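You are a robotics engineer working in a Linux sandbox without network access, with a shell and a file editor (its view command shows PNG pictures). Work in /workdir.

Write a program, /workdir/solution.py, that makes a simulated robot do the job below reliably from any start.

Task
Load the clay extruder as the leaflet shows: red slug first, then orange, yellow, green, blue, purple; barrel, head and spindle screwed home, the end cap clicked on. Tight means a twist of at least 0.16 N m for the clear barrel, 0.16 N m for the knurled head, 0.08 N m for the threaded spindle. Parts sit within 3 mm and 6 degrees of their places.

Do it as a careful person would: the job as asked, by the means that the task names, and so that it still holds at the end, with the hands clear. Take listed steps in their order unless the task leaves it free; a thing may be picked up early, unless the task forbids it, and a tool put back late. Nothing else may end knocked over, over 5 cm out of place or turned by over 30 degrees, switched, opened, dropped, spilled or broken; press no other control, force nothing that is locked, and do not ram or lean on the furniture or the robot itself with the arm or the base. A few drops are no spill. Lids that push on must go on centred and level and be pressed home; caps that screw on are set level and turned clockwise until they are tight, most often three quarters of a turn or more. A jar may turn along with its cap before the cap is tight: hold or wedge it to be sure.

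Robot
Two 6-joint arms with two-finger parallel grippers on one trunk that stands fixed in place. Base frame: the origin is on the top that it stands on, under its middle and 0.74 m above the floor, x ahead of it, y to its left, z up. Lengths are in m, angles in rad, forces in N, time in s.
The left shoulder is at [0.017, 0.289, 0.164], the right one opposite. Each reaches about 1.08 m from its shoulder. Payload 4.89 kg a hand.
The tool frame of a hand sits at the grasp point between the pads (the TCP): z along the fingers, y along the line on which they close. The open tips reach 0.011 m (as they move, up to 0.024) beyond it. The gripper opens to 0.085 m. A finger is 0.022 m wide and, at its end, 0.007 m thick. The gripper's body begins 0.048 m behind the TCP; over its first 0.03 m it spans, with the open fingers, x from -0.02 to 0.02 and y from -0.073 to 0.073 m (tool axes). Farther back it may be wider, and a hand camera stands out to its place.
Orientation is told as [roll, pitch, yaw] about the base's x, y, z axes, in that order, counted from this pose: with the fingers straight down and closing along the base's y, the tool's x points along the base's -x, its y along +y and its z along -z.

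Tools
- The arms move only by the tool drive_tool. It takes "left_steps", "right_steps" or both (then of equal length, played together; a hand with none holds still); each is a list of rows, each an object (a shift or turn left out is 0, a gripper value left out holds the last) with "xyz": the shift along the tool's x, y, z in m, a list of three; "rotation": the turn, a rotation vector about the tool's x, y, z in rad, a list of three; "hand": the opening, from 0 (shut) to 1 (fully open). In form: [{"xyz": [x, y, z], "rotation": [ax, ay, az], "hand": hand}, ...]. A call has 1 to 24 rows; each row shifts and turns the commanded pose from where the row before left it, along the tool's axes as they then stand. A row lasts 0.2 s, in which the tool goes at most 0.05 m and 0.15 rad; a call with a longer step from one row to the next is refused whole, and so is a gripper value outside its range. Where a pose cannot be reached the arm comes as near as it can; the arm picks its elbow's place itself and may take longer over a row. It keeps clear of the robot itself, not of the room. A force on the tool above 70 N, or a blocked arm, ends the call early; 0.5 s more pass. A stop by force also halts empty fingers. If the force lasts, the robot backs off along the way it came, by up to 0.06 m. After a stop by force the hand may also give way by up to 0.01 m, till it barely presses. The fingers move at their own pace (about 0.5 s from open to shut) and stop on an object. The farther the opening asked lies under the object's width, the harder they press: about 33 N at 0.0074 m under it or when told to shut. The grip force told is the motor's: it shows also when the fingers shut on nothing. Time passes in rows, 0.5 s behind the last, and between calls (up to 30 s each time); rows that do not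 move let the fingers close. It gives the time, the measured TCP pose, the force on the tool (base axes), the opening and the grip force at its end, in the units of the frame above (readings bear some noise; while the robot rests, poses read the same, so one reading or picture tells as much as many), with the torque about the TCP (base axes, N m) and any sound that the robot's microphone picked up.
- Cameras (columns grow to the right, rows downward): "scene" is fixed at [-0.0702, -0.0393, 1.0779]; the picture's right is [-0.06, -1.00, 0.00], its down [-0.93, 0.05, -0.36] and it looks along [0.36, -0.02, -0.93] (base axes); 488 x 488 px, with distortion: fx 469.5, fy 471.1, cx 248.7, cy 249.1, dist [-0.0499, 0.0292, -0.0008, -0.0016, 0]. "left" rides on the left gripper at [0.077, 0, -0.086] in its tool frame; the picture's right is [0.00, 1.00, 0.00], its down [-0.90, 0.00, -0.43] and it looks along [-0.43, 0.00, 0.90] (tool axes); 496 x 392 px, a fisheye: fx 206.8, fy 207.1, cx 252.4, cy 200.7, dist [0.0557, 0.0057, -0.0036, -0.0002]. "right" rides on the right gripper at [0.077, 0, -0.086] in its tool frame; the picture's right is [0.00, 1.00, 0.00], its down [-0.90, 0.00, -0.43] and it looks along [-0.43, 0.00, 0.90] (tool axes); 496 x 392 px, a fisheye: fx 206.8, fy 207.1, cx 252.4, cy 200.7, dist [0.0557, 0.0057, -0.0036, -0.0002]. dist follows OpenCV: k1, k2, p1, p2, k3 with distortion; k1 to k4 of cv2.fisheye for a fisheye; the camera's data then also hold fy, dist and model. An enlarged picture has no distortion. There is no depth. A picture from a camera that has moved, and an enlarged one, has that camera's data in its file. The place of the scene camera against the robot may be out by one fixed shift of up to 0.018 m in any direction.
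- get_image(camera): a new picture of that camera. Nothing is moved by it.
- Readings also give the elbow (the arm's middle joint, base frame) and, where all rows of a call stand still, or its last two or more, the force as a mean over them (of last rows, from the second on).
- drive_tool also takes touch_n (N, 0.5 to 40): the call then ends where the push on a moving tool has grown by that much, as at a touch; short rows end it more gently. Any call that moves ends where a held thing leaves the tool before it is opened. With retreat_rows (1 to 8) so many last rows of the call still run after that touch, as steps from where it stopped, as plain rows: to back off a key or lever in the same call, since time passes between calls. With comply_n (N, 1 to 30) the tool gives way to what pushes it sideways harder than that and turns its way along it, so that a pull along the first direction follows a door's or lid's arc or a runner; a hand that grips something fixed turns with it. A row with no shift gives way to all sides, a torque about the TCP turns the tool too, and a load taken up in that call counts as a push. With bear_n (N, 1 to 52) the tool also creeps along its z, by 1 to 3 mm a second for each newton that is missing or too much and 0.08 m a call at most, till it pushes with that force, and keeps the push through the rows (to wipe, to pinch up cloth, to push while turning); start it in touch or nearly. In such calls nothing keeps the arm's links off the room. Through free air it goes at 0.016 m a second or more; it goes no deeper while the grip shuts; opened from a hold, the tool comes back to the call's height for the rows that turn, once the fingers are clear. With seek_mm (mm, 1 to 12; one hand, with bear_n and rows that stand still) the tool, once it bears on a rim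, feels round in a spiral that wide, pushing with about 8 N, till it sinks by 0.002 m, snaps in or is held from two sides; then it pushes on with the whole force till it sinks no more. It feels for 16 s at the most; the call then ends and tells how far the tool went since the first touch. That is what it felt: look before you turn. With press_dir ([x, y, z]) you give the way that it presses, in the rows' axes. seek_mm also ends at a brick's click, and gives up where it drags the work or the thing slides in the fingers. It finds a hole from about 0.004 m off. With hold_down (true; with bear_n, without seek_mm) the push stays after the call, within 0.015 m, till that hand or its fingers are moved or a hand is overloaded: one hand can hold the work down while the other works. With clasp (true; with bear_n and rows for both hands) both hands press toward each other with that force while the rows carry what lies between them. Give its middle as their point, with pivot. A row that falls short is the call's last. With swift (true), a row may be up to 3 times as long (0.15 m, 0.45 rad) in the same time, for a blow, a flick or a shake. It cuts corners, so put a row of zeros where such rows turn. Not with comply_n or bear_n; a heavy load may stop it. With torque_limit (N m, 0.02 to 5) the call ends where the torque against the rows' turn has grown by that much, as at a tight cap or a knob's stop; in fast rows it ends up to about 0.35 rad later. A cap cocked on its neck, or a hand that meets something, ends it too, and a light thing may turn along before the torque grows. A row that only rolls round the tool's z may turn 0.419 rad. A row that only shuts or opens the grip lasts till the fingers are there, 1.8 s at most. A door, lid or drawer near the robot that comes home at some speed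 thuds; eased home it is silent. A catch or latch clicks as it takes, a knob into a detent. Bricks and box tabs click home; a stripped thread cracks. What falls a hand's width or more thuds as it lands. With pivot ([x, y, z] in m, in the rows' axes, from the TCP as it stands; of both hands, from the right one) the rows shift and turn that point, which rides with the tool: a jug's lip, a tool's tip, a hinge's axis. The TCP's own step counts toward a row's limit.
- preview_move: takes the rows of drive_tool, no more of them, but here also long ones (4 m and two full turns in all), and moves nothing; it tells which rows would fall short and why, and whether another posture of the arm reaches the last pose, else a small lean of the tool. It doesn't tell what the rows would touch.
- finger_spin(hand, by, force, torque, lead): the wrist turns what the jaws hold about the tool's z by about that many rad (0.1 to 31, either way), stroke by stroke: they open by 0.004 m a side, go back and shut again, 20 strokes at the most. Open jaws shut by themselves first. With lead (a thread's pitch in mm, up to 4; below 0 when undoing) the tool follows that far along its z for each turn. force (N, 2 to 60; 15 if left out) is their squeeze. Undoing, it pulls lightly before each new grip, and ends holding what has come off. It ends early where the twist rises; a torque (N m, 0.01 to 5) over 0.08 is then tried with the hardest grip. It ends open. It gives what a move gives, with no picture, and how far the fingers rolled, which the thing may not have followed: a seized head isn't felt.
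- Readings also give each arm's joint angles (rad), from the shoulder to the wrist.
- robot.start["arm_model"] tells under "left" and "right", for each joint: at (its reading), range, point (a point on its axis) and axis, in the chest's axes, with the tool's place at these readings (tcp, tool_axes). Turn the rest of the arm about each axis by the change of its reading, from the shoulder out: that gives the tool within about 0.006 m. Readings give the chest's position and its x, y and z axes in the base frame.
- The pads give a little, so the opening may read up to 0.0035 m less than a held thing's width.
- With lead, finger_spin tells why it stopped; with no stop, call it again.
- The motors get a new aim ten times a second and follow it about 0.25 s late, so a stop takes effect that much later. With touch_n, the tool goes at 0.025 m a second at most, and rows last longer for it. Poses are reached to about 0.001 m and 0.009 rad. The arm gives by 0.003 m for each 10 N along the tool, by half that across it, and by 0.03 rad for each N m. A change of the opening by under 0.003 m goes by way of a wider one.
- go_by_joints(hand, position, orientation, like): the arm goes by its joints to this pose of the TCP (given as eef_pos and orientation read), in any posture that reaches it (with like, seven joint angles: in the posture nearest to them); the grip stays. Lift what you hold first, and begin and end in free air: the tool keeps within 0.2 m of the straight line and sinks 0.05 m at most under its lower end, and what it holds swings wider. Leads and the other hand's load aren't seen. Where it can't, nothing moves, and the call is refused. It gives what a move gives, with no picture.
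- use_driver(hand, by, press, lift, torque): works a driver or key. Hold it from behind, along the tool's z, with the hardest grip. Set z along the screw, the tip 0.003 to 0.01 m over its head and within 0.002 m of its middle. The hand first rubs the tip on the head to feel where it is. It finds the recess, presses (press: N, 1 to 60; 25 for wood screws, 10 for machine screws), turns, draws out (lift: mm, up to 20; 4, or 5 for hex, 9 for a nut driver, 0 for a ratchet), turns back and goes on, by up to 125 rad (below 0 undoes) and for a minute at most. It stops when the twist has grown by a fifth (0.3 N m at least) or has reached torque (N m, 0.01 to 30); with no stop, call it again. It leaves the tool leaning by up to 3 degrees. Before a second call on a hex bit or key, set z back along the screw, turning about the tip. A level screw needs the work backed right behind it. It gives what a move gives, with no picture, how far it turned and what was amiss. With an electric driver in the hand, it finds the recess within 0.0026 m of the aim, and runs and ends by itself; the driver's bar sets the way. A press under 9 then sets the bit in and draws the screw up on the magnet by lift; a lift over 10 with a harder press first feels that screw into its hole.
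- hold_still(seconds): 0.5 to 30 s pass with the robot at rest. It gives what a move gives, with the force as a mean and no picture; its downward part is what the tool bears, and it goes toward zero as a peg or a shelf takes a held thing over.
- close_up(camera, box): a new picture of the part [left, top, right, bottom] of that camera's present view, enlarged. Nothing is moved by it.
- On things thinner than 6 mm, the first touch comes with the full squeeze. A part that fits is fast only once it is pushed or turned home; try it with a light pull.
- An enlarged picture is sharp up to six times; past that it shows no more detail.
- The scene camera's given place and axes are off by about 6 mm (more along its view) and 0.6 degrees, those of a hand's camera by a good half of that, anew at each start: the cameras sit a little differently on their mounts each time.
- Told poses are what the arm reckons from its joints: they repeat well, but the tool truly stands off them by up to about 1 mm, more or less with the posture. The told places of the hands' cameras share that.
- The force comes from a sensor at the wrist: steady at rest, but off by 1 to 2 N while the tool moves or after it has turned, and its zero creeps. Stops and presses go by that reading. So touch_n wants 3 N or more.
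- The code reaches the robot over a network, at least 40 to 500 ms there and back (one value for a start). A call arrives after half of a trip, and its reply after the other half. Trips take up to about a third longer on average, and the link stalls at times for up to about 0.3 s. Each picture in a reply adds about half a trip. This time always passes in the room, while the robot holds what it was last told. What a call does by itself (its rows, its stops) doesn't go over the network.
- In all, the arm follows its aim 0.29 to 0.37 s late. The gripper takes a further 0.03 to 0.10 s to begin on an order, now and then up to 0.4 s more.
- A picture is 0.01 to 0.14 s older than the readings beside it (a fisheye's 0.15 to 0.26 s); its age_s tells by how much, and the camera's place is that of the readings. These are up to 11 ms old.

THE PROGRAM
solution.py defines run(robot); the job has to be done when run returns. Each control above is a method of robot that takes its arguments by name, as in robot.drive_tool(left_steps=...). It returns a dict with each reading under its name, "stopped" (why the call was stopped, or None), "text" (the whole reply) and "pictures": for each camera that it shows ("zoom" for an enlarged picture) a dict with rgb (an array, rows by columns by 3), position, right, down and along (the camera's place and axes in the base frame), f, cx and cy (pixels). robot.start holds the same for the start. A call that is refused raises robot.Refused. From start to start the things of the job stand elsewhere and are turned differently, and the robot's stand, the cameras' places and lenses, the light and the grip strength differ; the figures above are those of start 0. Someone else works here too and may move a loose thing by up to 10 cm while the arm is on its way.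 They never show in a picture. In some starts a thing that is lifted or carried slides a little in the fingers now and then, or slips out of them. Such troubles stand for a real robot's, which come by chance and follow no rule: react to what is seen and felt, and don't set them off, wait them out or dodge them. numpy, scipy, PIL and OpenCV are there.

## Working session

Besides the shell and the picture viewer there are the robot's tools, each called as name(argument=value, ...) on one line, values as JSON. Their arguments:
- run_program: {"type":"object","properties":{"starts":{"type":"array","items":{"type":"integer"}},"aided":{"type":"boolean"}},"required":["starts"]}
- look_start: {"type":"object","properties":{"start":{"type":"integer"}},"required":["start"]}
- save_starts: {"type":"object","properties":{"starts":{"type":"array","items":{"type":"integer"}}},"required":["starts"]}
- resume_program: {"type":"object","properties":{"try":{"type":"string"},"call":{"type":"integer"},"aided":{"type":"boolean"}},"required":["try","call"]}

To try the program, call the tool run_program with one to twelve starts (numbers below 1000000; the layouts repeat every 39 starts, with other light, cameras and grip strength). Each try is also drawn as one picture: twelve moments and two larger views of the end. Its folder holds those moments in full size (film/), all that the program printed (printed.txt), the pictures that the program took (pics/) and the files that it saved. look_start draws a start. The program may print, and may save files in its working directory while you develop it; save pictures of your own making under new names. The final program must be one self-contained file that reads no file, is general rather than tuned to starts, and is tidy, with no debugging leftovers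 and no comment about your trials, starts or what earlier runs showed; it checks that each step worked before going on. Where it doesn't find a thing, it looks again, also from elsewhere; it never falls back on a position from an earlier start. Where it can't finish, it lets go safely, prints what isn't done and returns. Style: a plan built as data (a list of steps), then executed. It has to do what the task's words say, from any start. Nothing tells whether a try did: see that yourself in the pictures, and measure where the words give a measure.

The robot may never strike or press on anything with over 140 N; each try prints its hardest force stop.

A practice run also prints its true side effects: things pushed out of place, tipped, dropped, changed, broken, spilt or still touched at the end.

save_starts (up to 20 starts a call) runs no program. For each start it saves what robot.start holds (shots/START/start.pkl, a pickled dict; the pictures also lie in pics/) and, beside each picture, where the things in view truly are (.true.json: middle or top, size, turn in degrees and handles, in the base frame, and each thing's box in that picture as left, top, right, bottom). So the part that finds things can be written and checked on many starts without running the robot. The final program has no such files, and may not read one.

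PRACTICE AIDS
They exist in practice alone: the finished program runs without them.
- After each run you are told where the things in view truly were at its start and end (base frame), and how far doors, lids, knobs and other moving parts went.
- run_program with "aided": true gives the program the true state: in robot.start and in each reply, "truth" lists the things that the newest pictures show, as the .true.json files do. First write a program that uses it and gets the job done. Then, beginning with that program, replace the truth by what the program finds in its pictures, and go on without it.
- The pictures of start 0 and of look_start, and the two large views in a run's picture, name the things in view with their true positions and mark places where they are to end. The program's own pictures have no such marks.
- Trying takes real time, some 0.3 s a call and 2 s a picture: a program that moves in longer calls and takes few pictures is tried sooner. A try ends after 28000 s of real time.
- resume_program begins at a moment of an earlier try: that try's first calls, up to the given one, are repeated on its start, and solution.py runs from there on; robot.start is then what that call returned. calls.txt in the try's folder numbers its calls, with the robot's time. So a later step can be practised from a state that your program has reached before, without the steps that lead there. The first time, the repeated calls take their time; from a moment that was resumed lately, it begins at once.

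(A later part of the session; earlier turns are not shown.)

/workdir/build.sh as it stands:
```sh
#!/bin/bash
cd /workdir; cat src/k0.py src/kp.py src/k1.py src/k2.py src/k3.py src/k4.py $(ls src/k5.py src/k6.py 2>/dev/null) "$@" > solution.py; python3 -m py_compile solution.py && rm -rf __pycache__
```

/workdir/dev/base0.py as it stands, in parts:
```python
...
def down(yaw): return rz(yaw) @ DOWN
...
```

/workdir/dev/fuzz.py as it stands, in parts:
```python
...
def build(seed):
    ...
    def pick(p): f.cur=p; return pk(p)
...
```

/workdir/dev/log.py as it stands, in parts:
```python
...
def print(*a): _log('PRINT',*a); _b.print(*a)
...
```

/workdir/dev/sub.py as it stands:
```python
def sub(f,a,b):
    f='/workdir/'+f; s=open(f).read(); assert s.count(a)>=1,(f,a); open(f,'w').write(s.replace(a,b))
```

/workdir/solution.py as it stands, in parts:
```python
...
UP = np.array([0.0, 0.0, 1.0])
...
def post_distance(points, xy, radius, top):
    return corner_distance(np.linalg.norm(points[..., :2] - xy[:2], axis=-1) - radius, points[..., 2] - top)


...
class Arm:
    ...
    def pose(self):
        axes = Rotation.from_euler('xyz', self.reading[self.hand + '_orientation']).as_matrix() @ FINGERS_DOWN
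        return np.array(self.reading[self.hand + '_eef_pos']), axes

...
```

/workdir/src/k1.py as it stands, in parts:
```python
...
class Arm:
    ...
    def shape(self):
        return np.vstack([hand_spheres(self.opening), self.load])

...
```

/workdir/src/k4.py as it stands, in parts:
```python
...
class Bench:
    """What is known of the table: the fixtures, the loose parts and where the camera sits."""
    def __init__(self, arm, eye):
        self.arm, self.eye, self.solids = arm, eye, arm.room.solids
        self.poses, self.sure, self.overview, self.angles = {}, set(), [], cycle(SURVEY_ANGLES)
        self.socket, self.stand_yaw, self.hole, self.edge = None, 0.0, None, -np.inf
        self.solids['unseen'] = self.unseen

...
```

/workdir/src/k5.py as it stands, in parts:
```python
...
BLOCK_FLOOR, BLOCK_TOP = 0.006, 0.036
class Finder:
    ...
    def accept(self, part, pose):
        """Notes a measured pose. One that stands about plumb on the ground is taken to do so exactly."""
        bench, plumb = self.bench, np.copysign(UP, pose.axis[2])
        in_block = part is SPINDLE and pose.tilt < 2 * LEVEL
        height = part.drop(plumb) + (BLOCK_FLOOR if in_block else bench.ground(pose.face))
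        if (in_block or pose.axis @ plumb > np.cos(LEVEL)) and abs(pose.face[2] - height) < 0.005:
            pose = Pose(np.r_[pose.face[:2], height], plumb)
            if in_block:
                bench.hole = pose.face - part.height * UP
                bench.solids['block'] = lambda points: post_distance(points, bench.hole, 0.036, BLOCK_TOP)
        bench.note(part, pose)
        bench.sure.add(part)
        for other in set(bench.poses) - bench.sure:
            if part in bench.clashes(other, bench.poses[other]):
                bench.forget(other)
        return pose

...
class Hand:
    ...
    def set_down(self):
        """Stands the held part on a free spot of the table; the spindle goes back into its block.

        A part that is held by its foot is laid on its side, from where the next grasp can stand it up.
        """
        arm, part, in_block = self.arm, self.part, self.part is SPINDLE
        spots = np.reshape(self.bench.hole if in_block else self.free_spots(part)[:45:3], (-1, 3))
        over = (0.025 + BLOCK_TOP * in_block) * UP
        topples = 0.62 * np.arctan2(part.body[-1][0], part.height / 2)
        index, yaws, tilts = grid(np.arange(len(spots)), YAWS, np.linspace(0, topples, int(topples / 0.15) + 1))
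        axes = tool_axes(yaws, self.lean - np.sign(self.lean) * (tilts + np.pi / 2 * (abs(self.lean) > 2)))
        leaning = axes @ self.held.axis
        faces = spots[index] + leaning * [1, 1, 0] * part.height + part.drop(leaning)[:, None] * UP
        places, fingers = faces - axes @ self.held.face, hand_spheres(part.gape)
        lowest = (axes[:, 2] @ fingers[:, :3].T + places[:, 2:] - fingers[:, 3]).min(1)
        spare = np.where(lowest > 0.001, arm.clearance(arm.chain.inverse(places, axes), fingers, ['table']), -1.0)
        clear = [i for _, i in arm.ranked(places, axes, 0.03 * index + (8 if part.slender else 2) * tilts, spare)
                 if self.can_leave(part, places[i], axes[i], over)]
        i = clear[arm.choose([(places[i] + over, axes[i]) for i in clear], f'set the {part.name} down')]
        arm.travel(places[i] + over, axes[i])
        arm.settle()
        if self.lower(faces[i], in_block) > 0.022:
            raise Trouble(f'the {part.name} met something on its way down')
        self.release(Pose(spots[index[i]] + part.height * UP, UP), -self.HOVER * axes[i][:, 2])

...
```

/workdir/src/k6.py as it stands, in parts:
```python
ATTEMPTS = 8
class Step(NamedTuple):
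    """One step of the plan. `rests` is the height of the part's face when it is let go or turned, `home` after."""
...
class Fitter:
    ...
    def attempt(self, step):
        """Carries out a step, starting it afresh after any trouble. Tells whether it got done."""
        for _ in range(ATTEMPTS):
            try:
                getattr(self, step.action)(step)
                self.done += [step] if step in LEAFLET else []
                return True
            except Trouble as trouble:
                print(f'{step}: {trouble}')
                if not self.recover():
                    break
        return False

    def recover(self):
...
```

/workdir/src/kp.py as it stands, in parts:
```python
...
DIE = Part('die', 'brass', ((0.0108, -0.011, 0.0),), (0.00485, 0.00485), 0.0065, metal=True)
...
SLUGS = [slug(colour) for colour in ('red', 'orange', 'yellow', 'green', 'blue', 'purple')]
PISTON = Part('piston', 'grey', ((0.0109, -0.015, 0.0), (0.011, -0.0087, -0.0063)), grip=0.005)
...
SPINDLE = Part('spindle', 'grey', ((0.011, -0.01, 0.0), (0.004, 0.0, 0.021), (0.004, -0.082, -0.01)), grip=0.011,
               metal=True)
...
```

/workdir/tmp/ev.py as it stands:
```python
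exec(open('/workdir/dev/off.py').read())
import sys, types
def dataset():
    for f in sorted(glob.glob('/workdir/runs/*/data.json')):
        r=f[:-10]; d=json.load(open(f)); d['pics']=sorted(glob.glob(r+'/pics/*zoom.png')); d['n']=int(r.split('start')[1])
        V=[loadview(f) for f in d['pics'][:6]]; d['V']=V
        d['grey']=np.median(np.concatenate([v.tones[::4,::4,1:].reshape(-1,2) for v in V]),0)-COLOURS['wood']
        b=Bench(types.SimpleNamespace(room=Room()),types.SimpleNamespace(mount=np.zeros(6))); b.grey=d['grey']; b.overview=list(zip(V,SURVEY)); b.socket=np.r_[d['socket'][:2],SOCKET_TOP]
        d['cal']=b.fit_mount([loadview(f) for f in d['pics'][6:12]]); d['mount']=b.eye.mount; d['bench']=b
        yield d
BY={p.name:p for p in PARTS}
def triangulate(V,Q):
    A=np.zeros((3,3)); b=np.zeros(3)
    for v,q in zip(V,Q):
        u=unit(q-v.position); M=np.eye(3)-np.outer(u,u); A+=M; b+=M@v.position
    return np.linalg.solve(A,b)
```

View /workdir/tmp/leaflet_sheet.png

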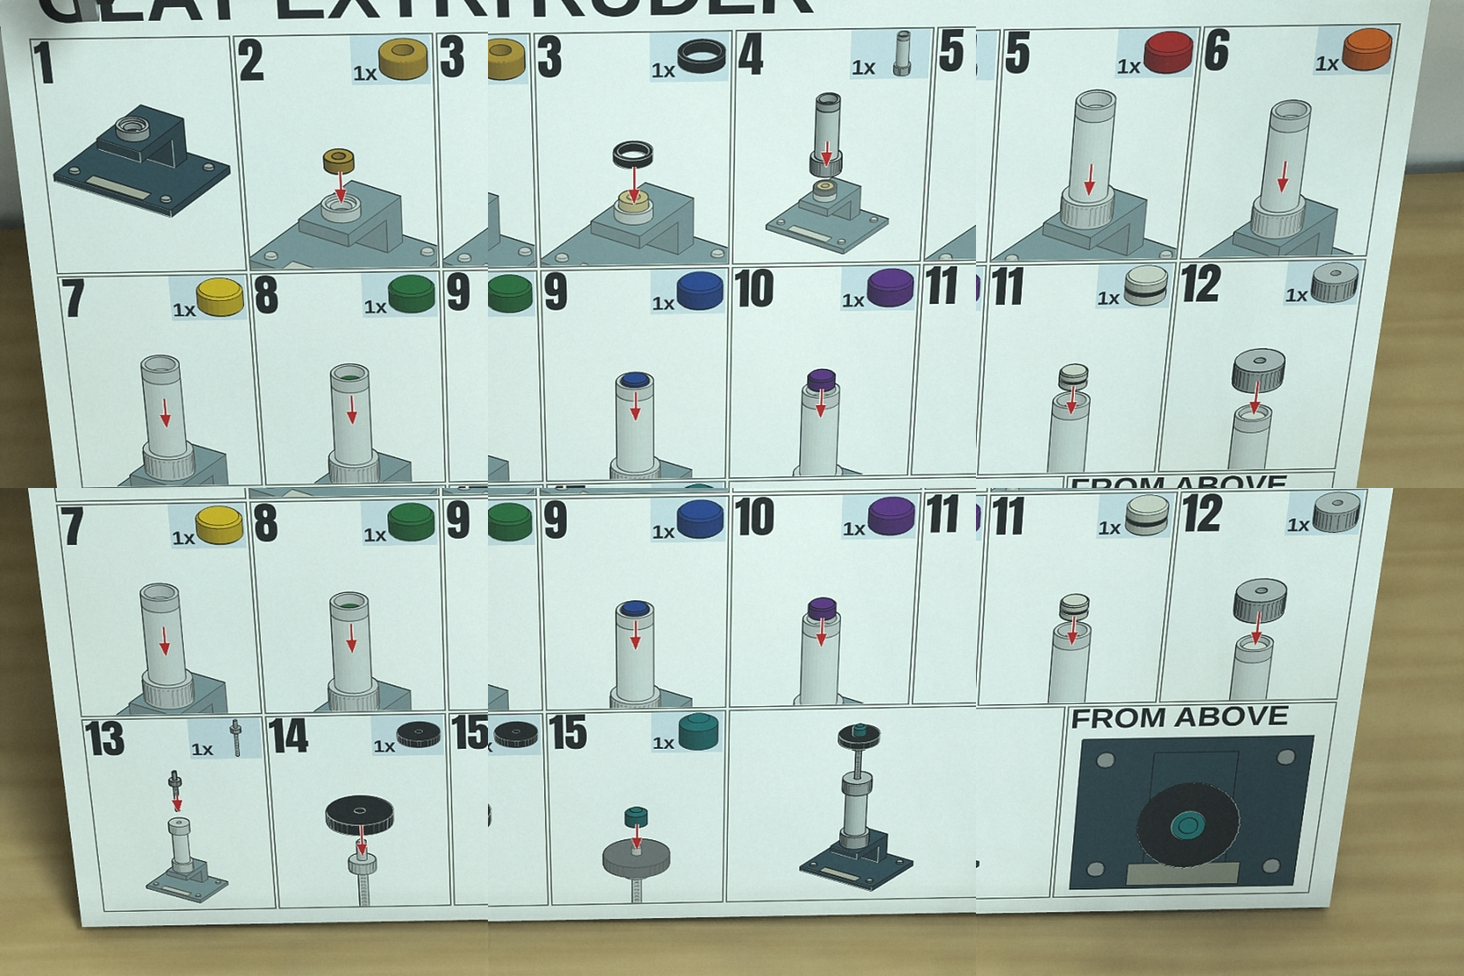

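run_program(starts=[234,235,236,237,238,239,241,242,243,245,246,247])

```text
start 234: the program ran to its end; ended at 1057 s after 486 calls; force stops 0; side effects: none; picture: runs/050_start234/film.png
truly, at the start (base frame, m): brass die middle [0.222, 0.259, 0.006], turned 63.0 degrees; seal ring middle [0.362, 0.103, 0.004], turned -172.0 degrees; red clay slug middle [0.316, -0.115, 0.006], turned -15.0 degrees; orange clay slug middle [0.211, 0.064, 0.006], turned -71.0 degrees; green clay slug middle [0.106, -0.088, 0.006], turned 66.0 degrees; blue clay slug middle [0.326, -0.054, 0.006], turned -92.0 degrees; purple clay slug middle [0.327, 0.038, 0.006], turned -13.0 degrees; white piston middle [0.308, 0.2, 0.008], turned 56.0 degrees; hand wheel middle [0.324, -0.379, 0.006], turned 117.0 degrees; clear barrel middle [0.135, 0.132, 0.056], turned 0.0 degrees; knurled head middle [0.319, 0.334, 0.011], turned 106.0 degrees; threaded spindle middle [0.298, -0.217, 0.058], turned -65.0 degrees; teal end cap middle [0.148, -0.066, 0.008], turned -61.0 degrees; extruder leaflet middle [0.513, -0.102, 0.133], turned -92.0 degrees; drilled pine block middle [0.298, -0.217, 0.018], turned -65.0 degrees; white glazed tile middle [0.18, -0.25, 0.003], turned -90.0 degrees
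truly, at the end (base frame, m): brass die middle [0.21, -0.05, 0.065], turned 48.0 degrees; seal ring middle [0.21, -0.05, 0.066], turned -171.0 degrees; red clay slug middle [0.211, -0.051, 0.076], turned 5.0 degrees; orange clay slug middle [0.21, -0.049, 0.088], turned -83.0 degrees; green clay slug middle [0.21, -0.05, 0.112], turned 51.0 degrees; blue clay slug middle [0.21, -0.05, 0.124], turned -82.0 degrees; purple clay slug middle [0.211, -0.051, 0.136], turned -6.0 degrees; white piston middle [0.21, -0.05, 0.15], turned 45.0 degrees; hand wheel middle [0.21, -0.05, 0.25], turned -168.0 degrees; clear barrel middle [0.21, -0.05, 0.108], turned -14.0 degrees; knurled head middle [0.21, -0.05, 0.164], turned 90.0 degrees; threaded spindle middle [0.21, -0.05, 0.213], turned -33.0 degrees; teal end cap middle [0.21, -0.05, 0.264], turned -61.0 degrees; extruder leaflet middle [0.513, -0.102, 0.133], turned -92.0 degrees; drilled pine block middle [0.298, -0.217, 0.018], turned -65.0 degrees; white glazed tile middle [0.18, -0.25, 0.003], turned -90.0 degrees
The extruder is loaded.

start 235: the program ran to its end; ended at 1092 s after 576 calls; force stops 0; side effects: none; picture: runs/050_start235/film.png
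truly, at the start (base frame, m): brass die middle [0.364, 0.114, 0.006], turned 26.0 degrees; seal ring middle [0.377, -0.01, 0.004], turned 129.0 degrees; red clay slug middle [0.152, -0.298, 0.009], turned 87.0 degrees; orange clay slug middle [0.253, -0.436, 0.006], turned 64.0 degrees; yellow clay slug middle [0.125, -0.152, 0.006], turned 129.0 degrees; green clay slug middle [0.518, -0.289, 0.006], turned 54.0 degrees; blue clay slug middle [0.145, -0.089, 0.006], turned -102.0 degrees; purple clay slug middle [0.396, -0.076, 0.006], turned 83.0 degrees; white piston middle [0.377, 0.228, 0.008], turned 106.0 degrees; hand wheel middle [0.422, -0.172, 0.006], turned -80.0 degrees; clear barrel middle [0.034, -0.129, 0.056], turned -43.0 degrees; knurled head middle [0.202, 0.084, 0.011], turned 71.0 degrees; threaded spindle middle [0.331, -0.24, 0.058], turned -105.0 degrees; teal end cap middle [0.081, 0.098, 0.008], turned -154.0 degrees; extruder leaflet middle [0.572, -0.043, 0.133], turned -91.0 degrees; drilled pine block middle [0.331, -0.24, 0.018], turned -105.0 degrees
truly, at the end (base frame, m): brass die middle [0.26, -0.05, 0.065], turned 26.0 degrees; seal ring middle [0.26, -0.05, 0.066], turned 129.0 degrees; orange clay slug middle [0.259, -0.05, 0.088], turned 141.0 degrees; purple clay slug middle [0.26, -0.051, 0.136], turned 95.0 degrees; white piston middle [0.26, -0.05, 0.15], turned 89.0 degrees; hand wheel middle [0.26, -0.05, 0.25], turned -50.0 degrees; clear barrel middle [0.26, -0.05, 0.108], turned -73.0 degrees; knurled head middle [0.26, -0.05, 0.164], turned 52.0 degrees; threaded spindle middle [0.26, -0.05, 0.213], turned -73.0 degrees; teal end cap middle [0.26, -0.05, 0.264], turned 176.0 degrees; extruder leaflet middle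 [0.572, -0.043, 0.133], turned -91.0 degrees; drilled pine block middle [0.331, -0.24, 0.018], turned -105.0 degrees; white glazed tile middle [0.219, -0.271, 0.003], turned -94.0 degrees
The extruder is loaded.

start 236: the program ran to its end; ended at 1086 s after 493 calls; force stops 0; side effects: none; picture: runs/050_start236/film.png
truly, at the start (base frame, m): brass die middle [0.419, -0.149, 0.006], turned -123.0 degrees; seal ring middle [0.123, -0.043, 0.004], turned -18.0 degrees; red clay slug middle [0.469, -0.07, 0.006], turned -161.0 degrees; orange clay slug middle [0.129, 0.058, 0.006], turned 50.0 degrees; yellow clay slug middle [0.414, 0.001, 0.006], turned -69.0 degrees; green clay slug middle [0.377, -0.339, 0.006], turned -155.0 degrees; blue clay slug middle [0.326, 0.014, 0.006], turned 132.0 degrees; purple clay slug middle [0.321, -0.257, 0.012], turned 16.0 degrees; white piston middle [0.342, 0.218, 0.008], turned -140.0 degrees; hand wheel middle [0.465, -0.384, 0.006], turned -108.0 degrees; clear barrel middle [0.251, 0.05, 0.056], turned 38.0 degrees; knurled head middle [0.407, 0.071, 0.011], turned -49.0 degrees; threaded spindle middle [0.423, -0.237, 0.058], turned -79.0 degrees; teal end cap middle [0.147, 0.115, 0.008], turned -179.0 degrees; extruder leaflet middle [0.615, -0.108, 0.133], turned -88.0 degrees; drilled pine block middle [0.423, -0.237, 0.018], turned -79.0 degrees
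truly, at the end (base frame, m): brass die middle [0.31, -0.099, 0.065], turned -108.0 degrees; red clay slug middle [0.31, -0.099, 0.076], turned -162.0 degrees; yellow clay slug middle [0.311, -0.101, 0.1], turned -72.0 degrees; green clay slug middle [0.309, -0.1, 0.112], turned -107.0 degrees; blue clay slug middle [0.311, -0.1, 0.124], turned 109.0 degrees; purple clay slug middle [0.311, -0.1, 0.136], turned 48.0 degrees; white piston middle [0.31, -0.1, 0.15], turned -151.0 degrees; hand wheel middle [0.31, -0.099, 0.25], turned -64.0 degrees; clear barrel middle [0.31, -0.1, 0.108], turned 24.0 degrees; knurled head middle [0.31, -0.1, 0.164], turned -68.0 degrees; threaded spindle middle [0.31, -0.1, 0.213], turned -45.0 degrees; teal end cap middle [0.31, -0.1, 0.264], turned 151.0 degrees; drilled pine block middle [0.423, -0.237, 0.018], turned -79.0 degrees; extruder leaflet middle [0.615, -0.108, 0.133], turned -88.0 degrees; white glazed tile middle [0.247, -0.315, 0.003], turned -114.0 degrees
The extruder is loaded.

start 237: the program ran to its end; ended at 1034 s after 529 calls; force stops 0; side effects: none; picture: runs/050_start237/film.png
truly, at the start (base frame, m): brass die middle [0.154, 0.113, 0.006], turned 25.0 degrees; seal ring middle [0.301, 0.174, 0.004], turned 147.0 degrees; red clay slug middle [0.444, -0.099, 0.006], turned 53.0 degrees; orange clay slug middle [0.218, -0.115, 0.006], turned -144.0 degrees; yellow clay slug middle [0.326, -0.139, 0.014], turned -93.0 degrees; green clay slug middle [0.149, -0.266, 0.006], turned -64.0 degrees; blue clay slug middle [0.235, -0.009, 0.006], turned -74.0 degrees; purple clay slug middle [0.419, -0.363, 0.006], turned 93.0 degrees; white piston middle [0.324, 0.089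, 0.008], turned 3.0 degrees; hand wheel middle [0.51, -0.255, 0.006], turned -104.0 degrees; clear barrel middle [0.296, 0.009, 0.056], turned -116.0 degrees; knurled head middle [0.181, 0.027, 0.011], turned -110.0 degrees; threaded spindle middle [0.395, -0.211, 0.058], turned -88.0 degrees; teal end cap middle [0.359, -0.001, 0.008], turned -43.0 degrees; extruder leaflet middle [0.592, 0.017, 0.133], turned -85.0 degrees; drilled pine block middle [0.395, -0.211, 0.018], turned -88.0 degrees
truly, at the end (base frame, m): brass die middle [0.31, -0.099, 0.065], turned -4.0 degrees; seal ring middle [0.31, -0.1, 0.066], turned 117.0 degrees; red clay slug middle [0.31, -0.101, 0.076], turned 67.0 degrees; orange clay slug middle [0.311, -0.1, 0.088], turned -154.0 degrees; yellow clay slug middle [0.309, -0.1, 0.1], turned -89.0 degrees; green clay slug middle [0.31, -0.1, 0.112], turned -73.0 degrees; blue clay slug middle [0.31, -0.101, 0.124], turned -82.0 degrees; purple clay slug middle [0.309, -0.1, 0.136], turned 138.0 degrees; white piston middle [0.31, -0.1, 0.15], turned -15.0 degrees; hand wheel middle [0.311, -0.1, 0.25], turned -74.0 degrees; clear barrel middle [0.31, -0.1, 0.108], turned -130.0 degrees; knurled head middle [0.31, -0.1, 0.164], turned -143.0 degrees; threaded spindle middle [0.31, -0.1, 0.213], turned -70.0 degrees; teal end cap middle [0.31, -0.1, 0.264], turned -42.0 degrees; drilled pine block middle [0.395, -0.211, 0.018], turned -88.0 degrees; white glazed tile middle [0.28, -0.3, 0.003], turned -90.0 degrees
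The extruder is loaded.

start 238: the program ran to its end; ended at 1001 s after 535 calls; force stops 0; side effects: none; picture: runs/050_start238/film.png
truly, at the start (base frame, m): brass die middle [0.023, -0.156, 0.006], turned 117.0 degrees; seal ring middle [0.3, 0.199, 0.004], turned -110.0 degrees; red clay slug middle [0.138, -0.209, 0.012], turned 44.0 degrees; orange clay slug middle [0.164, -0.04, 0.006], turned 87.0 degrees; yellow clay slug middle [0.393, -0.061, 0.006], turned -25.0 degrees; green clay slug middle [0.311, -0.422, 0.006], turned -18.0 degrees; blue clay slug middle [0.216, -0.386, 0.006], turned 76.0 degrees; purple clay slug middle [0.3, -0.145, 0.006], turned 133.0 degrees; white piston middle [0.232, 0.114, 0.008], turned 91.0 degrees; hand wheel middle [0.415, -0.328, 0.006], turned -170.0 degrees; clear barrel middle [0.228, 0.184, 0.056], turned -88.0 degrees; knurled head middle [0.377, 0.01, 0.011], turned -28.0 degrees; threaded spindle middle [0.377, -0.211, 0.058], turned -113.0 degrees; teal end cap middle [0.26, 0.052, 0.008], turned 15.0 degrees; extruder leaflet middle [0.568, -0.02, 0.133], turned -92.0 degrees; drilled pine block middle [0.377, -0.211, 0.018], turned -113.0 degrees
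truly, at the end (base frame, m): brass die middle [0.26, -0.049, 0.065], turned 86.0 degrees; seal ring middle [0.26, -0.05, 0.066], turned -126.0 degrees; red clay slug middle [0.259, -0.05, 0.076], turned 38.0 degrees; orange clay slug middle [0.26, -0.051, 0.088], turned 79.0 degrees; yellow clay slug middle [0.26, -0.049, 0.1], turned -17.0 degrees; green clay slug middle [0.259, -0.05, 0.112], turned 56.0 degrees; blue clay slug middle [0.259, -0.05, 0.124], turned 153.0 degrees; purple clay slug middle [0.259, -0.05, 0.136], turned 145.0 degrees; white piston middle [0.26, -0.05, 0.15], turned 73.0 degrees; hand wheel middle [0.26, -0.05, 0.25], turned -124.0 degrees; clear barrel middle [0.26, -0.05, 0.108], turned -98.0 degrees; knurled head middle [0.26, -0.05, 0.164], turned -23.0 degrees; threaded spindle middle [0.26, -0.05, 0.213], turned -80.0 degrees; teal end cap middle [0.26, -0.05, 0.264], turned 15.0 degrees; extruder leaflet middle [0.568, -0.02, 0.133], turned -92.0 degrees; drilled pine block middle [0.377, -0.211, 0.018], turned -113.0 degrees
The extruder is loaded.

start 239: the program ran to its end; ended at 1109 s after 614 calls; force stops 0; side effects: none; picture: runs/050_start239/film.png
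truly, at the start (base frame, m): brass die middle [0.083, -0.144, 0.006], turned -101.0 degrees; seal ring middle [0.093, -0.065, 0.004], turned 29.0 degrees; red clay slug middle [0.185, -0.083, 0.006], turned 17.0 degrees; orange clay slug middle [0.079, -0.267, 0.006], turned 104.0 degrees; yellow clay slug middle [0.304, -0.392, 0.006], turned -175.0 degrees; green clay slug middle [0.147, -0.021, 0.006], turned 165.0 degrees; blue clay slug middle [0.105, -0.197, 0.006], turned 82.0 degrees; purple clay slug middle [0.097, 0.018, 0.006], turned -88.0 degrees; white piston middle [0.258, 0.123, 0.008], turned 4.0 degrees; hand wheel middle [0.378, -0.344, 0.006], turned 164.0 degrees; clear barrel middle [0.16, 0.145, 0.056], turned 67.0 degrees; knurled head middle [0.359, 0.028, 0.011], turned 112.0 degrees; threaded spindle middle [0.373, -0.149, 0.058], turned -79.0 degrees; teal end cap middle [0.233, 0.203, 0.008], turned 0.0 degrees; extruder leaflet middle [0.526, -0.088, 0.133], turned -90.0 degrees; drilled pine block middle [0.373, -0.149, 0.018], turned -79.0 degrees
truly, at the end (base frame, m): brass die middle [0.26, -0.05, 0.065], turned -132.0 degrees; seal ring middle [0.259, -0.05, 0.066], turned 15.0 degrees; red clay slug middle [0.261, -0.05, 0.076], turned 10.0 degrees; orange clay slug middle [0.259, -0.05, 0.088], turned 68.0 degrees; yellow clay slug middle [0.26, -0.051, 0.1], turned -95.0 degrees; green clay slug middle [0.259, -0.05, 0.112], turned 154.0 degrees; blue clay slug middle [0.26, -0.049, 0.124], turned 89.0 degrees; purple clay slug middle [0.26, -0.05, 0.136], turned -158.0 degrees; white piston middle [0.26, -0.049, 0.15], turned -8.0 degrees; hand wheel middle [0.26, -0.05, 0.25], turned -136.0 degrees; clear barrel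 middle [0.26, -0.05, 0.108], turned 38.0 degrees; knurled head middle [0.26, -0.05, 0.164], turned 113.0 degrees; threaded spindle middle [0.26, -0.05, 0.213], turned -59.0 degrees; teal end cap middle [0.26, -0.05, 0.264], turned -17.0 degrees; extruder leaflet middle [0.526, -0.088, 0.133], turned -90.0 degrees; drilled pine block middle [0.373, -0.149, 0.018], turned -79.0 degrees
The extruder is loaded.

start 241: the program ran to its end; ended at 1064 s after 545 calls; force stops 0; side effects: none; picture: runs/050_start241/film.png
truly, at the start (base frame, m): brass die middle [0.274, 0.267, 0.006], turned 80.0 degrees; seal ring middle [0.405, -0.061, 0.004], turned -31.0 degrees; red clay slug middle [0.348, -0.123, 0.006], turned 62.0 degrees; orange clay slug middle [0.213, -0.046, 0.01], turned -82.0 degrees; yellow clay slug middle [0.22, -0.412, 0.006], turned 88.0 degrees; green clay slug middle [0.129, -0.228, 0.006], turned 127.0 degrees; blue clay slug middle [0.347, 0.044, 0.006], turned 73.0 degrees; purple clay slug middle [0.281, -0.103, 0.014], turned -82.0 degrees; white piston middle [0.295, 0.044, 0.008], turned 135.0 degrees; hand wheel middle [0.359, -0.278, 0.006], turned 80.0 degrees; clear barrel middle [0.057, 0.189, 0.056], turned -57.0 degrees; knurled head middle [0.405, 0.217, 0.011], turned 116.0 degrees; threaded spindle middle [0.354, -0.184, 0.058], turned -83.0 degrees; teal end cap middle [0.335, 0.155, 0.008], turned -176.0 degrees; extruder leaflet middle [0.553, -0.033, 0.133], turned -87.0 degrees; drilled pine block middle [0.354, -0.184, 0.018], turned -83.0 degrees
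truly, at the end (base frame, m): brass die middle [0.26, -0.05, 0.065], turned 65.0 degrees; seal ring middle [0.261, -0.05, 0.066], turned -16.0 degrees; red clay slug middle [0.26, -0.049, 0.076], turned 69.0 degrees; orange clay slug middle [0.259, -0.049, 0.088], turned -117.0 degrees; blue clay slug middle [0.26, -0.05, 0.124], turned 72.0 degrees; purple clay slug middle [0.259, -0.05, 0.136], turned -74.0 degrees; white piston middle [0.259, -0.05, 0.15], turned 133.0 degrees; hand wheel middle [0.26, -0.05, 0.25], turned 125.0 degrees; clear barrel middle [0.26, -0.05, 0.108], turned -86.0 degrees; knurled head middle [0.26, -0.05, 0.164], turned 101.0 degrees; threaded spindle middle [0.26, -0.05, 0.213], turned -43.0 degrees; teal end cap middle [0.26, -0.05, 0.264], turned 167.0 degrees; drilled pine block middle [0.355, -0.184, 0.018], turned -83.0 degrees; extruder leaflet middle [0.553, -0.033, 0.133], turned -87.0 degrees; white glazed tile middle [0.23, -0.25, 0.003], turned -90.0 degrees
The extruder is loaded.

start 242: the program ran to its end; ended at 1073 s after 556 calls; force stops 0; side effects: none; picture: runs/050_start242/film.png
truly, at the start (base frame, m): brass die middle [0.166, -0.044, 0.006], turned -14.0 degrees; seal ring middle [0.348, -0.107, 0.004], turned -94.0 degrees; red clay slug middle [0.412, -0.228, 0.006], turned 42.0 degrees; orange clay slug middle [0.4, -0.312, 0.006], turned -45.0 degrees; yellow clay slug middle [0.225, -0.164, 0.012], turned -109.0 degrees; green clay slug middle [0.076, -0.104, 0.006], turned -18.0 degrees; blue clay slug middle [0.134, -0.253, 0.012], turned 14.0 degrees; purple clay slug middle [0.428, -0.08, 0.006], turned 76.0 degrees; white piston middle [0.361, 0.046, 0.008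], turned 149.0 degrees; hand wheel middle [0.31, -0.314, 0.006], turned 51.0 degrees; clear barrel middle [0.199, 0.213, 0.017], turned -108.0 degrees; knurled head middle [0.345, 0.218, 0.011], turned 178.0 degrees; threaded spindle middle [0.312, -0.191, 0.058], turned -114.0 degrees; teal end cap middle [0.28, 0.102, 0.008], turned -30.0 degrees; extruder leaflet middle [0.563, -0.042, 0.133], turned -89.0 degrees; drilled pine block middle [0.312, -0.191, 0.018], turned -114.0 degrees
truly, at the end (base frame, m): brass die middle [0.26, -0.05, 0.065], turned -30.0 degrees; seal ring middle [0.26, -0.05, 0.066], turned -79.0 degrees; red clay slug middle [0.26, -0.049, 0.076], turned 71.0 degrees; orange clay slug middle [0.26, -0.049, 0.088], turned -4.0 degrees; yellow clay slug middle [0.259, -0.049, 0.1], turned -91.0 degrees; green clay slug middle [0.26, -0.051, 0.112], turned -37.0 degrees; blue clay slug middle [0.259, -0.05, 0.124], turned -37.0 degrees; purple clay slug middle [0.26, -0.051, 0.136], turned 89.0 degrees; white piston middle [0.26, -0.05, 0.15], turned 142.0 degrees; hand wheel middle [0.26, -0.05, 0.25], turned 95.0 degrees; clear barrel middle [0.26, -0.05, 0.108], turned 96.0 degrees; knurled head middle [0.26, -0.05, 0.164], turned 172.0 degrees; threaded spindle middle [0.26, -0.05, 0.213], turned -82.0 degrees; teal end cap middle [0.26, -0.05, 0.264], turned -31.0 degrees; extruder leaflet middle [0.563, -0.042, 0.133], turned -89.0 degrees; drilled pine block middle [0.312, -0.191, 0.018], turned -114.0 degrees
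The extruder is loaded.

start 243: the program ran to its end; ended at 1193 s after 574 calls; force stops 0; side effects: none; picture: runs/050_start243/film.png
truly, at the start (base frame, m): brass die middle [0.488, -0.215, 0.006], turned -69.0 degrees; seal ring middle [0.268, 0.116, 0.004], turned 165.0 degrees; red clay slug middle [0.442, -0.106, 0.006], turned 1.0 degrees; orange clay slug middle [0.264, -0.062, 0.011], turned 99.0 degrees; yellow clay slug middle [0.437, -0.399, 0.006], turned -46.0 degrees; green clay slug middle [0.343, -0.37, 0.01], turned 131.0 degrees; blue clay slug middle [0.104, -0.225, 0.006], turned -23.0 degrees; purple clay slug middle [0.255, -0.136, 0.006], turned 60.0 degrees; white piston middle [0.469, -0.043, 0.008], turned 151.0 degrees; hand wheel middle [0.412, -0.32, 0.006], turned 73.0 degrees; clear barrel middle [0.186, -0.02, 0.056], turned -130.0 degrees; knurled head middle [0.337, -0.008, 0.011], turned 42.0 degrees; threaded spindle middle [0.39, -0.209, 0.058], turned -97.0 degrees; teal end cap middle [0.128, 0.206, 0.008], turned 53.0 degrees; extruder leaflet middle [0.624, -0.13, 0.133], turned -91.0 degrees; drilled pine block middle [0.39, -0.209, 0.018], turned -97.0 degrees
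truly, at the end (base frame, m): brass die middle [0.31, -0.1, 0.065], turned -39.0 degrees; seal ring middle [0.31, -0.1, 0.066], turned 134.0 degrees; red clay slug middle [0.31, -0.1, 0.076], turned 12.0 degrees; orange clay slug middle [0.31, -0.1, 0.088], turned 65.0 degrees; yellow clay slug middle [0.309, -0.1, 0.1], turned -5.0 degrees; green clay slug middle [0.309, -0.1, 0.112], turned -178.0 degrees; purple clay slug middle [0.31, -0.1, 0.136], turned 38.0 degrees; white piston middle [0.31, -0.1, 0.15], turned 151.0 degrees; hand wheel middle [0.31, -0.1, 0.25], turned 118.0 degrees; clear barrel middle [0.31, -0.1, 0.108], turned -145.0 degrees; knurled head middle [0.31, -0.1, 0.164], turned 22.0 degrees; threaded spindle middle [0.31, -0.1, 0.213], turned -78.0 degrees; teal end cap middle [0.31, -0.1, 0.264], turned 8.0 degrees; drilled pine block middle [0.39, -0.209, 0.018], turned -97.0 degrees; extruder leaflet middle [0.624, -0.13, 0.133], turned -91.0 degrees; white glazed tile middle [0.28, -0.3, 0.003], turned -90.0 degrees
The extruder is loaded.

start 245: the program ran to its end; ended at 1012 s after 542 calls; force stops 0; side effects: none; picture: runs/050_start245/film.png
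truly, at the start (base frame, m): brass die middle [0.294, 0.191, 0.006], turned -118.0 degrees; seal ring middle [0.206, -0.108, 0.004], turned -117.0 degrees; red clay slug middle [0.258, -0.129, 0.011], turned 89.0 degrees; orange clay slug middle [0.433, -0.34, 0.006], turned 103.0 degrees; yellow clay slug middle [0.375, 0.034, 0.006], turned -11.0 degrees; green clay slug middle [0.132, -0.17, 0.006], turned -32.0 degrees; blue clay slug middle [0.431, -0.122, 0.006], turned -72.0 degrees; purple clay slug middle [0.392, -0.167, 0.006], turned -69.0 degrees; white piston middle [0.116, -0.079, 0.008], turned -49.0 degrees; hand wheel middle [0.451, -0.454, 0.006], turned -139.0 degrees; clear barrel middle [0.411, 0.169, 0.056], turned -178.0 degrees; threaded spindle middle [0.409, -0.243, 0.058], turned -103.0 degrees; teal end cap middle [0.298, 0.247, 0.008], turned -130.0 degrees; extruder leaflet middle [0.594, -0.076, 0.133], turned -92.0 degrees; drilled pine block middle [0.409, -0.243, 0.018], turned -103.0 degrees; white glazed tile middle [0.28, -0.3, 0.003], turned -90.0 degrees
truly, at the end (base frame, m): brass die middle [0.31, -0.1, 0.065], turned -149.0 degrees; seal ring middle [0.311, -0.1, 0.066], turned -131.0 degrees; red clay slug middle [0.31, -0.101, 0.076], turned 52.0 degrees; orange clay slug middle [0.311, -0.099, 0.088], turned 156.0 degrees; yellow clay slug middle [0.311, -0.099, 0.1], turned -24.0 degrees; green clay slug middle [0.31, -0.099, 0.112], turned -37.0 degrees; blue clay slug middle [0.31, -0.099, 0.124], turned -61.0 degrees; purple clay slug middle [0.31, -0.1, 0.136], turned -51.0 degrees; white piston middle [0.31, -0.099, 0.15], turned -76.0 degrees; hand wheel middle [0.31, -0.1, 0.25], turned -78.0 degrees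; clear barrel middle [0.31, -0.1, 0.108], turned 166.0 degrees; knurled head middle [0.31, -0.1, 0.164], turned -21.0 degrees; threaded spindle middle [0.31, -0.1, 0.213], turned -71.0 degrees; teal end cap middle [0.31, -0.1, 0.264], turned -160.0 degrees; extruder leaflet middle [0.594, -0.076, 0.133], turned -92.0 degrees; drilled pine block middle [0.409, -0.243, 0.018], turned -103.0 degrees
The extruder is loaded.

start 246: the program ran to its end; ended at 1197 s after 547 calls; force stops 0; side effects: none; picture: runs/050_start246/film.png
truly, at the start (base frame, m): brass die middle [0.103, 0.16, 0.006], turned 42.0 degrees; seal ring middle [0.393, -0.024, 0.004], turned 116.0 degrees; red clay slug middle [0.302, 0.101, 0.006], turned -134.0 degrees; orange clay slug middle [0.123, -0.065, 0.006], turned 30.0 degrees; yellow clay slug middle [0.016, -0.164, 0.006], turned -167.0 degrees; green clay slug middle [0.089, -0.128, 0.006], turned -154.0 degrees; blue clay slug middle [0.271, 0.018, 0.01], turned -113.0 degrees; purple clay slug middle [0.207, -0.049, 0.006], turned -152.0 degrees; white piston middle [0.203, 0.285, 0.008], turned 6.0 degrees; hand wheel middle [0.113, 0.013, 0.006], turned 176.0 degrees; clear barrel middle [0.377, -0.107, 0.056], turned -133.0 degrees; knurled head middle [0.253, 0.269, 0.011], turned -74.0 degrees; threaded spindle middle [0.347, -0.177, 0.058], turned -86.0 degrees; teal end cap middle [0.262, 0.193, 0.008], turned 116.0 degrees; extruder leaflet middle [0.564, -0.035, 0.133], turned -91.0 degrees; drilled pine block middle [0.347, -0.177, 0.018], turned -86.0 degrees
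truly, at the end (base frame, m): seal ring middle [0.26, -0.05, 0.066], turned 131.0 degrees; red clay slug middle [0.26, -0.05, 0.076], turned -164.0 degrees; blue clay slug middle [0.26, -0.051, 0.124], turned -139.0 degrees; purple clay slug middle [0.26, -0.05, 0.136], turned -153.0 degrees; white piston middle [0.26, -0.05, 0.15], turned -26.0 degrees; hand wheel middle [0.26, -0.05, 0.25], turned 150.0 degrees; clear barrel middle [0.26, -0.05, 0.108], turned -117.0 degrees; knurled head middle [0.26, -0.05, 0.164], turned -93.0 degrees; threaded spindle middle [0.26, -0.05, 0.213], turned -49.0 degrees; teal end cap middle [0.26, -0.05, 0.264], turned 101.0 degrees; drilled pine block middle [0.347, -0.177, 0.018], turned -86.0 degrees; extruder leaflet middle [0.564, -0.035, 0.133], turned -91.0 degrees; white glazed tile middle [0.23, -0.25, 0.003], turned -90.0 degrees
The extruder is loaded.

start 247: the program ran to its end; ended at 1265 s after 612 calls; force stops 0; side effects: none; picture: runs/050_start247/film.png
truly, at the start (base frame, m): brass die middle [0.263, 0.076, 0.006], turned -155.0 degrees; seal ring middle [0.41, 0.086, 0.004], turned -88.0 degrees; red clay slug middle [0.295, -0.483, 0.006], turned 87.0 degrees; orange clay slug middle [0.223, -0.18, 0.006], turned 18.0 degrees; yellow clay slug middle [0.436, -0.084, 0.006], turned 62.0 degrees; green clay slug middle [0.362, -0.176, 0.006], turned -170.0 degrees; blue clay slug middle [0.34, -0.457, 0.006], turned -70.0 degrees; purple clay slug middle [0.165, -0.153, 0.006], turned 88.0 degrees; white piston middle [0.188, -0.086, 0.008], turned -26.0 degrees; hand wheel middle [0.425, -0.311, 0.006], turned -27.0 degrees; clear barrel middle [0.331, 0.049, 0.056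], turned 142.0 degrees; knurled head middle [0.379, 0.226, 0.011], turned 54.0 degrees; threaded spindle middle [0.416, -0.196, 0.058], turned -88.0 degrees; teal end cap middle [0.217, 0.116, 0.008], turned -25.0 degrees; extruder leaflet middle [0.602, -0.082, 0.133], turned -88.0 degrees; drilled pine block middle [0.416, -0.196, 0.018], turned -88.0 degrees
truly, at the end (base frame, m): brass die middle [0.31, -0.1, 0.065], turned -170.0 degrees; seal ring middle [0.31, -0.1, 0.066], turned -103.0 degrees; red clay slug middle [0.311, -0.1, 0.076], turned 154.0 degrees; orange clay slug middle [0.309, -0.1, 0.088], turned 15.0 degrees; yellow clay slug middle [0.31, -0.099, 0.1], turned 47.0 degrees; green clay slug middle [0.31, -0.1, 0.112], turned -167.0 degrees; blue clay slug middle [0.309, -0.1, 0.124], turned -2.0 degrees; purple clay slug middle [0.31, -0.099, 0.136], turned 81.0 degrees; white piston middle [0.31, -0.1, 0.15], turned -45.0 degrees; hand wheel middle [0.311, -0.1, 0.25], turned 3.0 degrees; clear barrel middle [0.31, -0.1, 0.108], turned 128.0 degrees; knurled head middle [0.31, -0.1, 0.164], turned 39.0 degrees; threaded spindle middle [0.31, -0.1, 0.213], turned -65.0 degrees; teal end cap middle [0.31, -0.1, 0.264], turned -81.0 degrees; drilled pine block middle [0.416, -0.196, 0.018], turned -88.0 degrees; extruder leaflet middle [0.602, -0.082, 0.133], turned -88.0 degrees
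make room for the end cap: it slipped out of the fingers
click on the end cap: the end cap is no longer where it was
The extruder is loaded.
```

```bash
cd /workdir && cat > dev/edge.py <<'EOF'
import sys, traceback; sys.argv=['x']
exec(open('/workdir/dev/fuzz.py').read().split("if __name__")[0])
def trial(name, prep, part):
    f,rob=build(3); f.cur=part; f.hand.pick(part); prep(f)
    try: r=f.recover(); print(name,'-> recover',r,'holding',f.hand.part)
    except Exception: print(name,'CRASH',traceback.format_exc()[-500:])
def nohole(f): f.bench.hole=Bench(f.arm,f.eye).hole
trial('spindle, no block', nohole, SPINDLE)
def nospots(f): f.bench.solids['x']=lambda p: np.where(p[...,2]<0.004,-1.0,1.0)
trial('slug, no free spot', nospots, SLUGS[0])
f,rob=build(3); b=f.bench
b.solids['x']=lambda p: -np.ones(p.shape[:-1])
for s in (Step('seat',DIE,.07,.07),Step('tamp',PISTON,.157,.157),Step('make_room_for',DIE,home=.2)):
    f.cur=s.part; ATTEMPTS=1
    try: print(s, f.attempt(s))
    except Exception: print(s,'CRASH',traceback.format_exc()[-500:])
EOF
python3 dev/edge.py
```

```text
spindle, no block CRASH pfunc(a, 'reshape', shape, order=order)
    return _wrapit(obj, method, *args, **kwds)
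    result = getattr(arr, method)(*args, **kwds)
ValueError: cannot reshape array of size 1 into shape (3)

slug, no free spot -> recover True holding None
seat the die: no way to get a view
seat the die False
tamp the piston: no way to reach the stand
tamp the piston False
make room for the die: no way to get a view
make room for the die False
```

```bash
cd /workdir && python3 - <<'EOF'
import sys; sys.path.insert(0,'dev')
from sub import sub
sub('src/k4.py','self.socket, self.stand_yaw, self.hole, self.edge = None, 0.0, None, -np.inf','self.socket, self.stand_yaw, self.holes, self.edge = None, 0.0, [], -np.inf')
sub('src/k5.py','''                bench.hole = pose.face - part.height * UP
                bench.solids['block'] = lambda points: post_distance(points, bench.hole, 0.036, BLOCK_TOP)
''','''                bench.holes = [pose.face - part.height * UP]
                bench.solids['block'] = lambda points: post_distance(points, bench.holes[0], 0.036, BLOCK_TOP)
''')
sub('src/k5.py','np.reshape(self.bench.hole if','np.reshape(self.bench.holes if')
sub('src/k6.py','''        """Carries out a step, starting it afresh after any trouble. Tells whether it got done."""''','''        """Carries out a step, starting it afresh after trouble or a fit that breaks down. Tells whether it got done."""''')
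sub('src/k6.py','''            except Trouble as trouble:
                print(f'{step}''','''            except (Trouble, ValueError) as trouble:
                print(f'{step}''')
EOF
sed -i 's/f.bench.hole=Bench(f.arm,f.eye).hole/f.bench.holes=[]/' dev/edge.py
./build.sh && python3 dev/edge.py && awk 'length>120{print FILENAME": "FNR": "length}' solution.py; grep -n "\.hole\b" solution.py; python3 dev/fuzz.py 3 5
```

```text
spindle, no block -> recover True holding None
slug, no free spot -> recover True holding None
seat the die: no way to get a view
seat the die False
tamp the piston: no way to reach the stand
tamp the piston False
make room for the die: no way to get a view
make room for the die False
3 [ 0.26  -0.048] sim 402 cpu 20 []
4 [ 0.26 -0.05] sim 422 cpu 22 []
```

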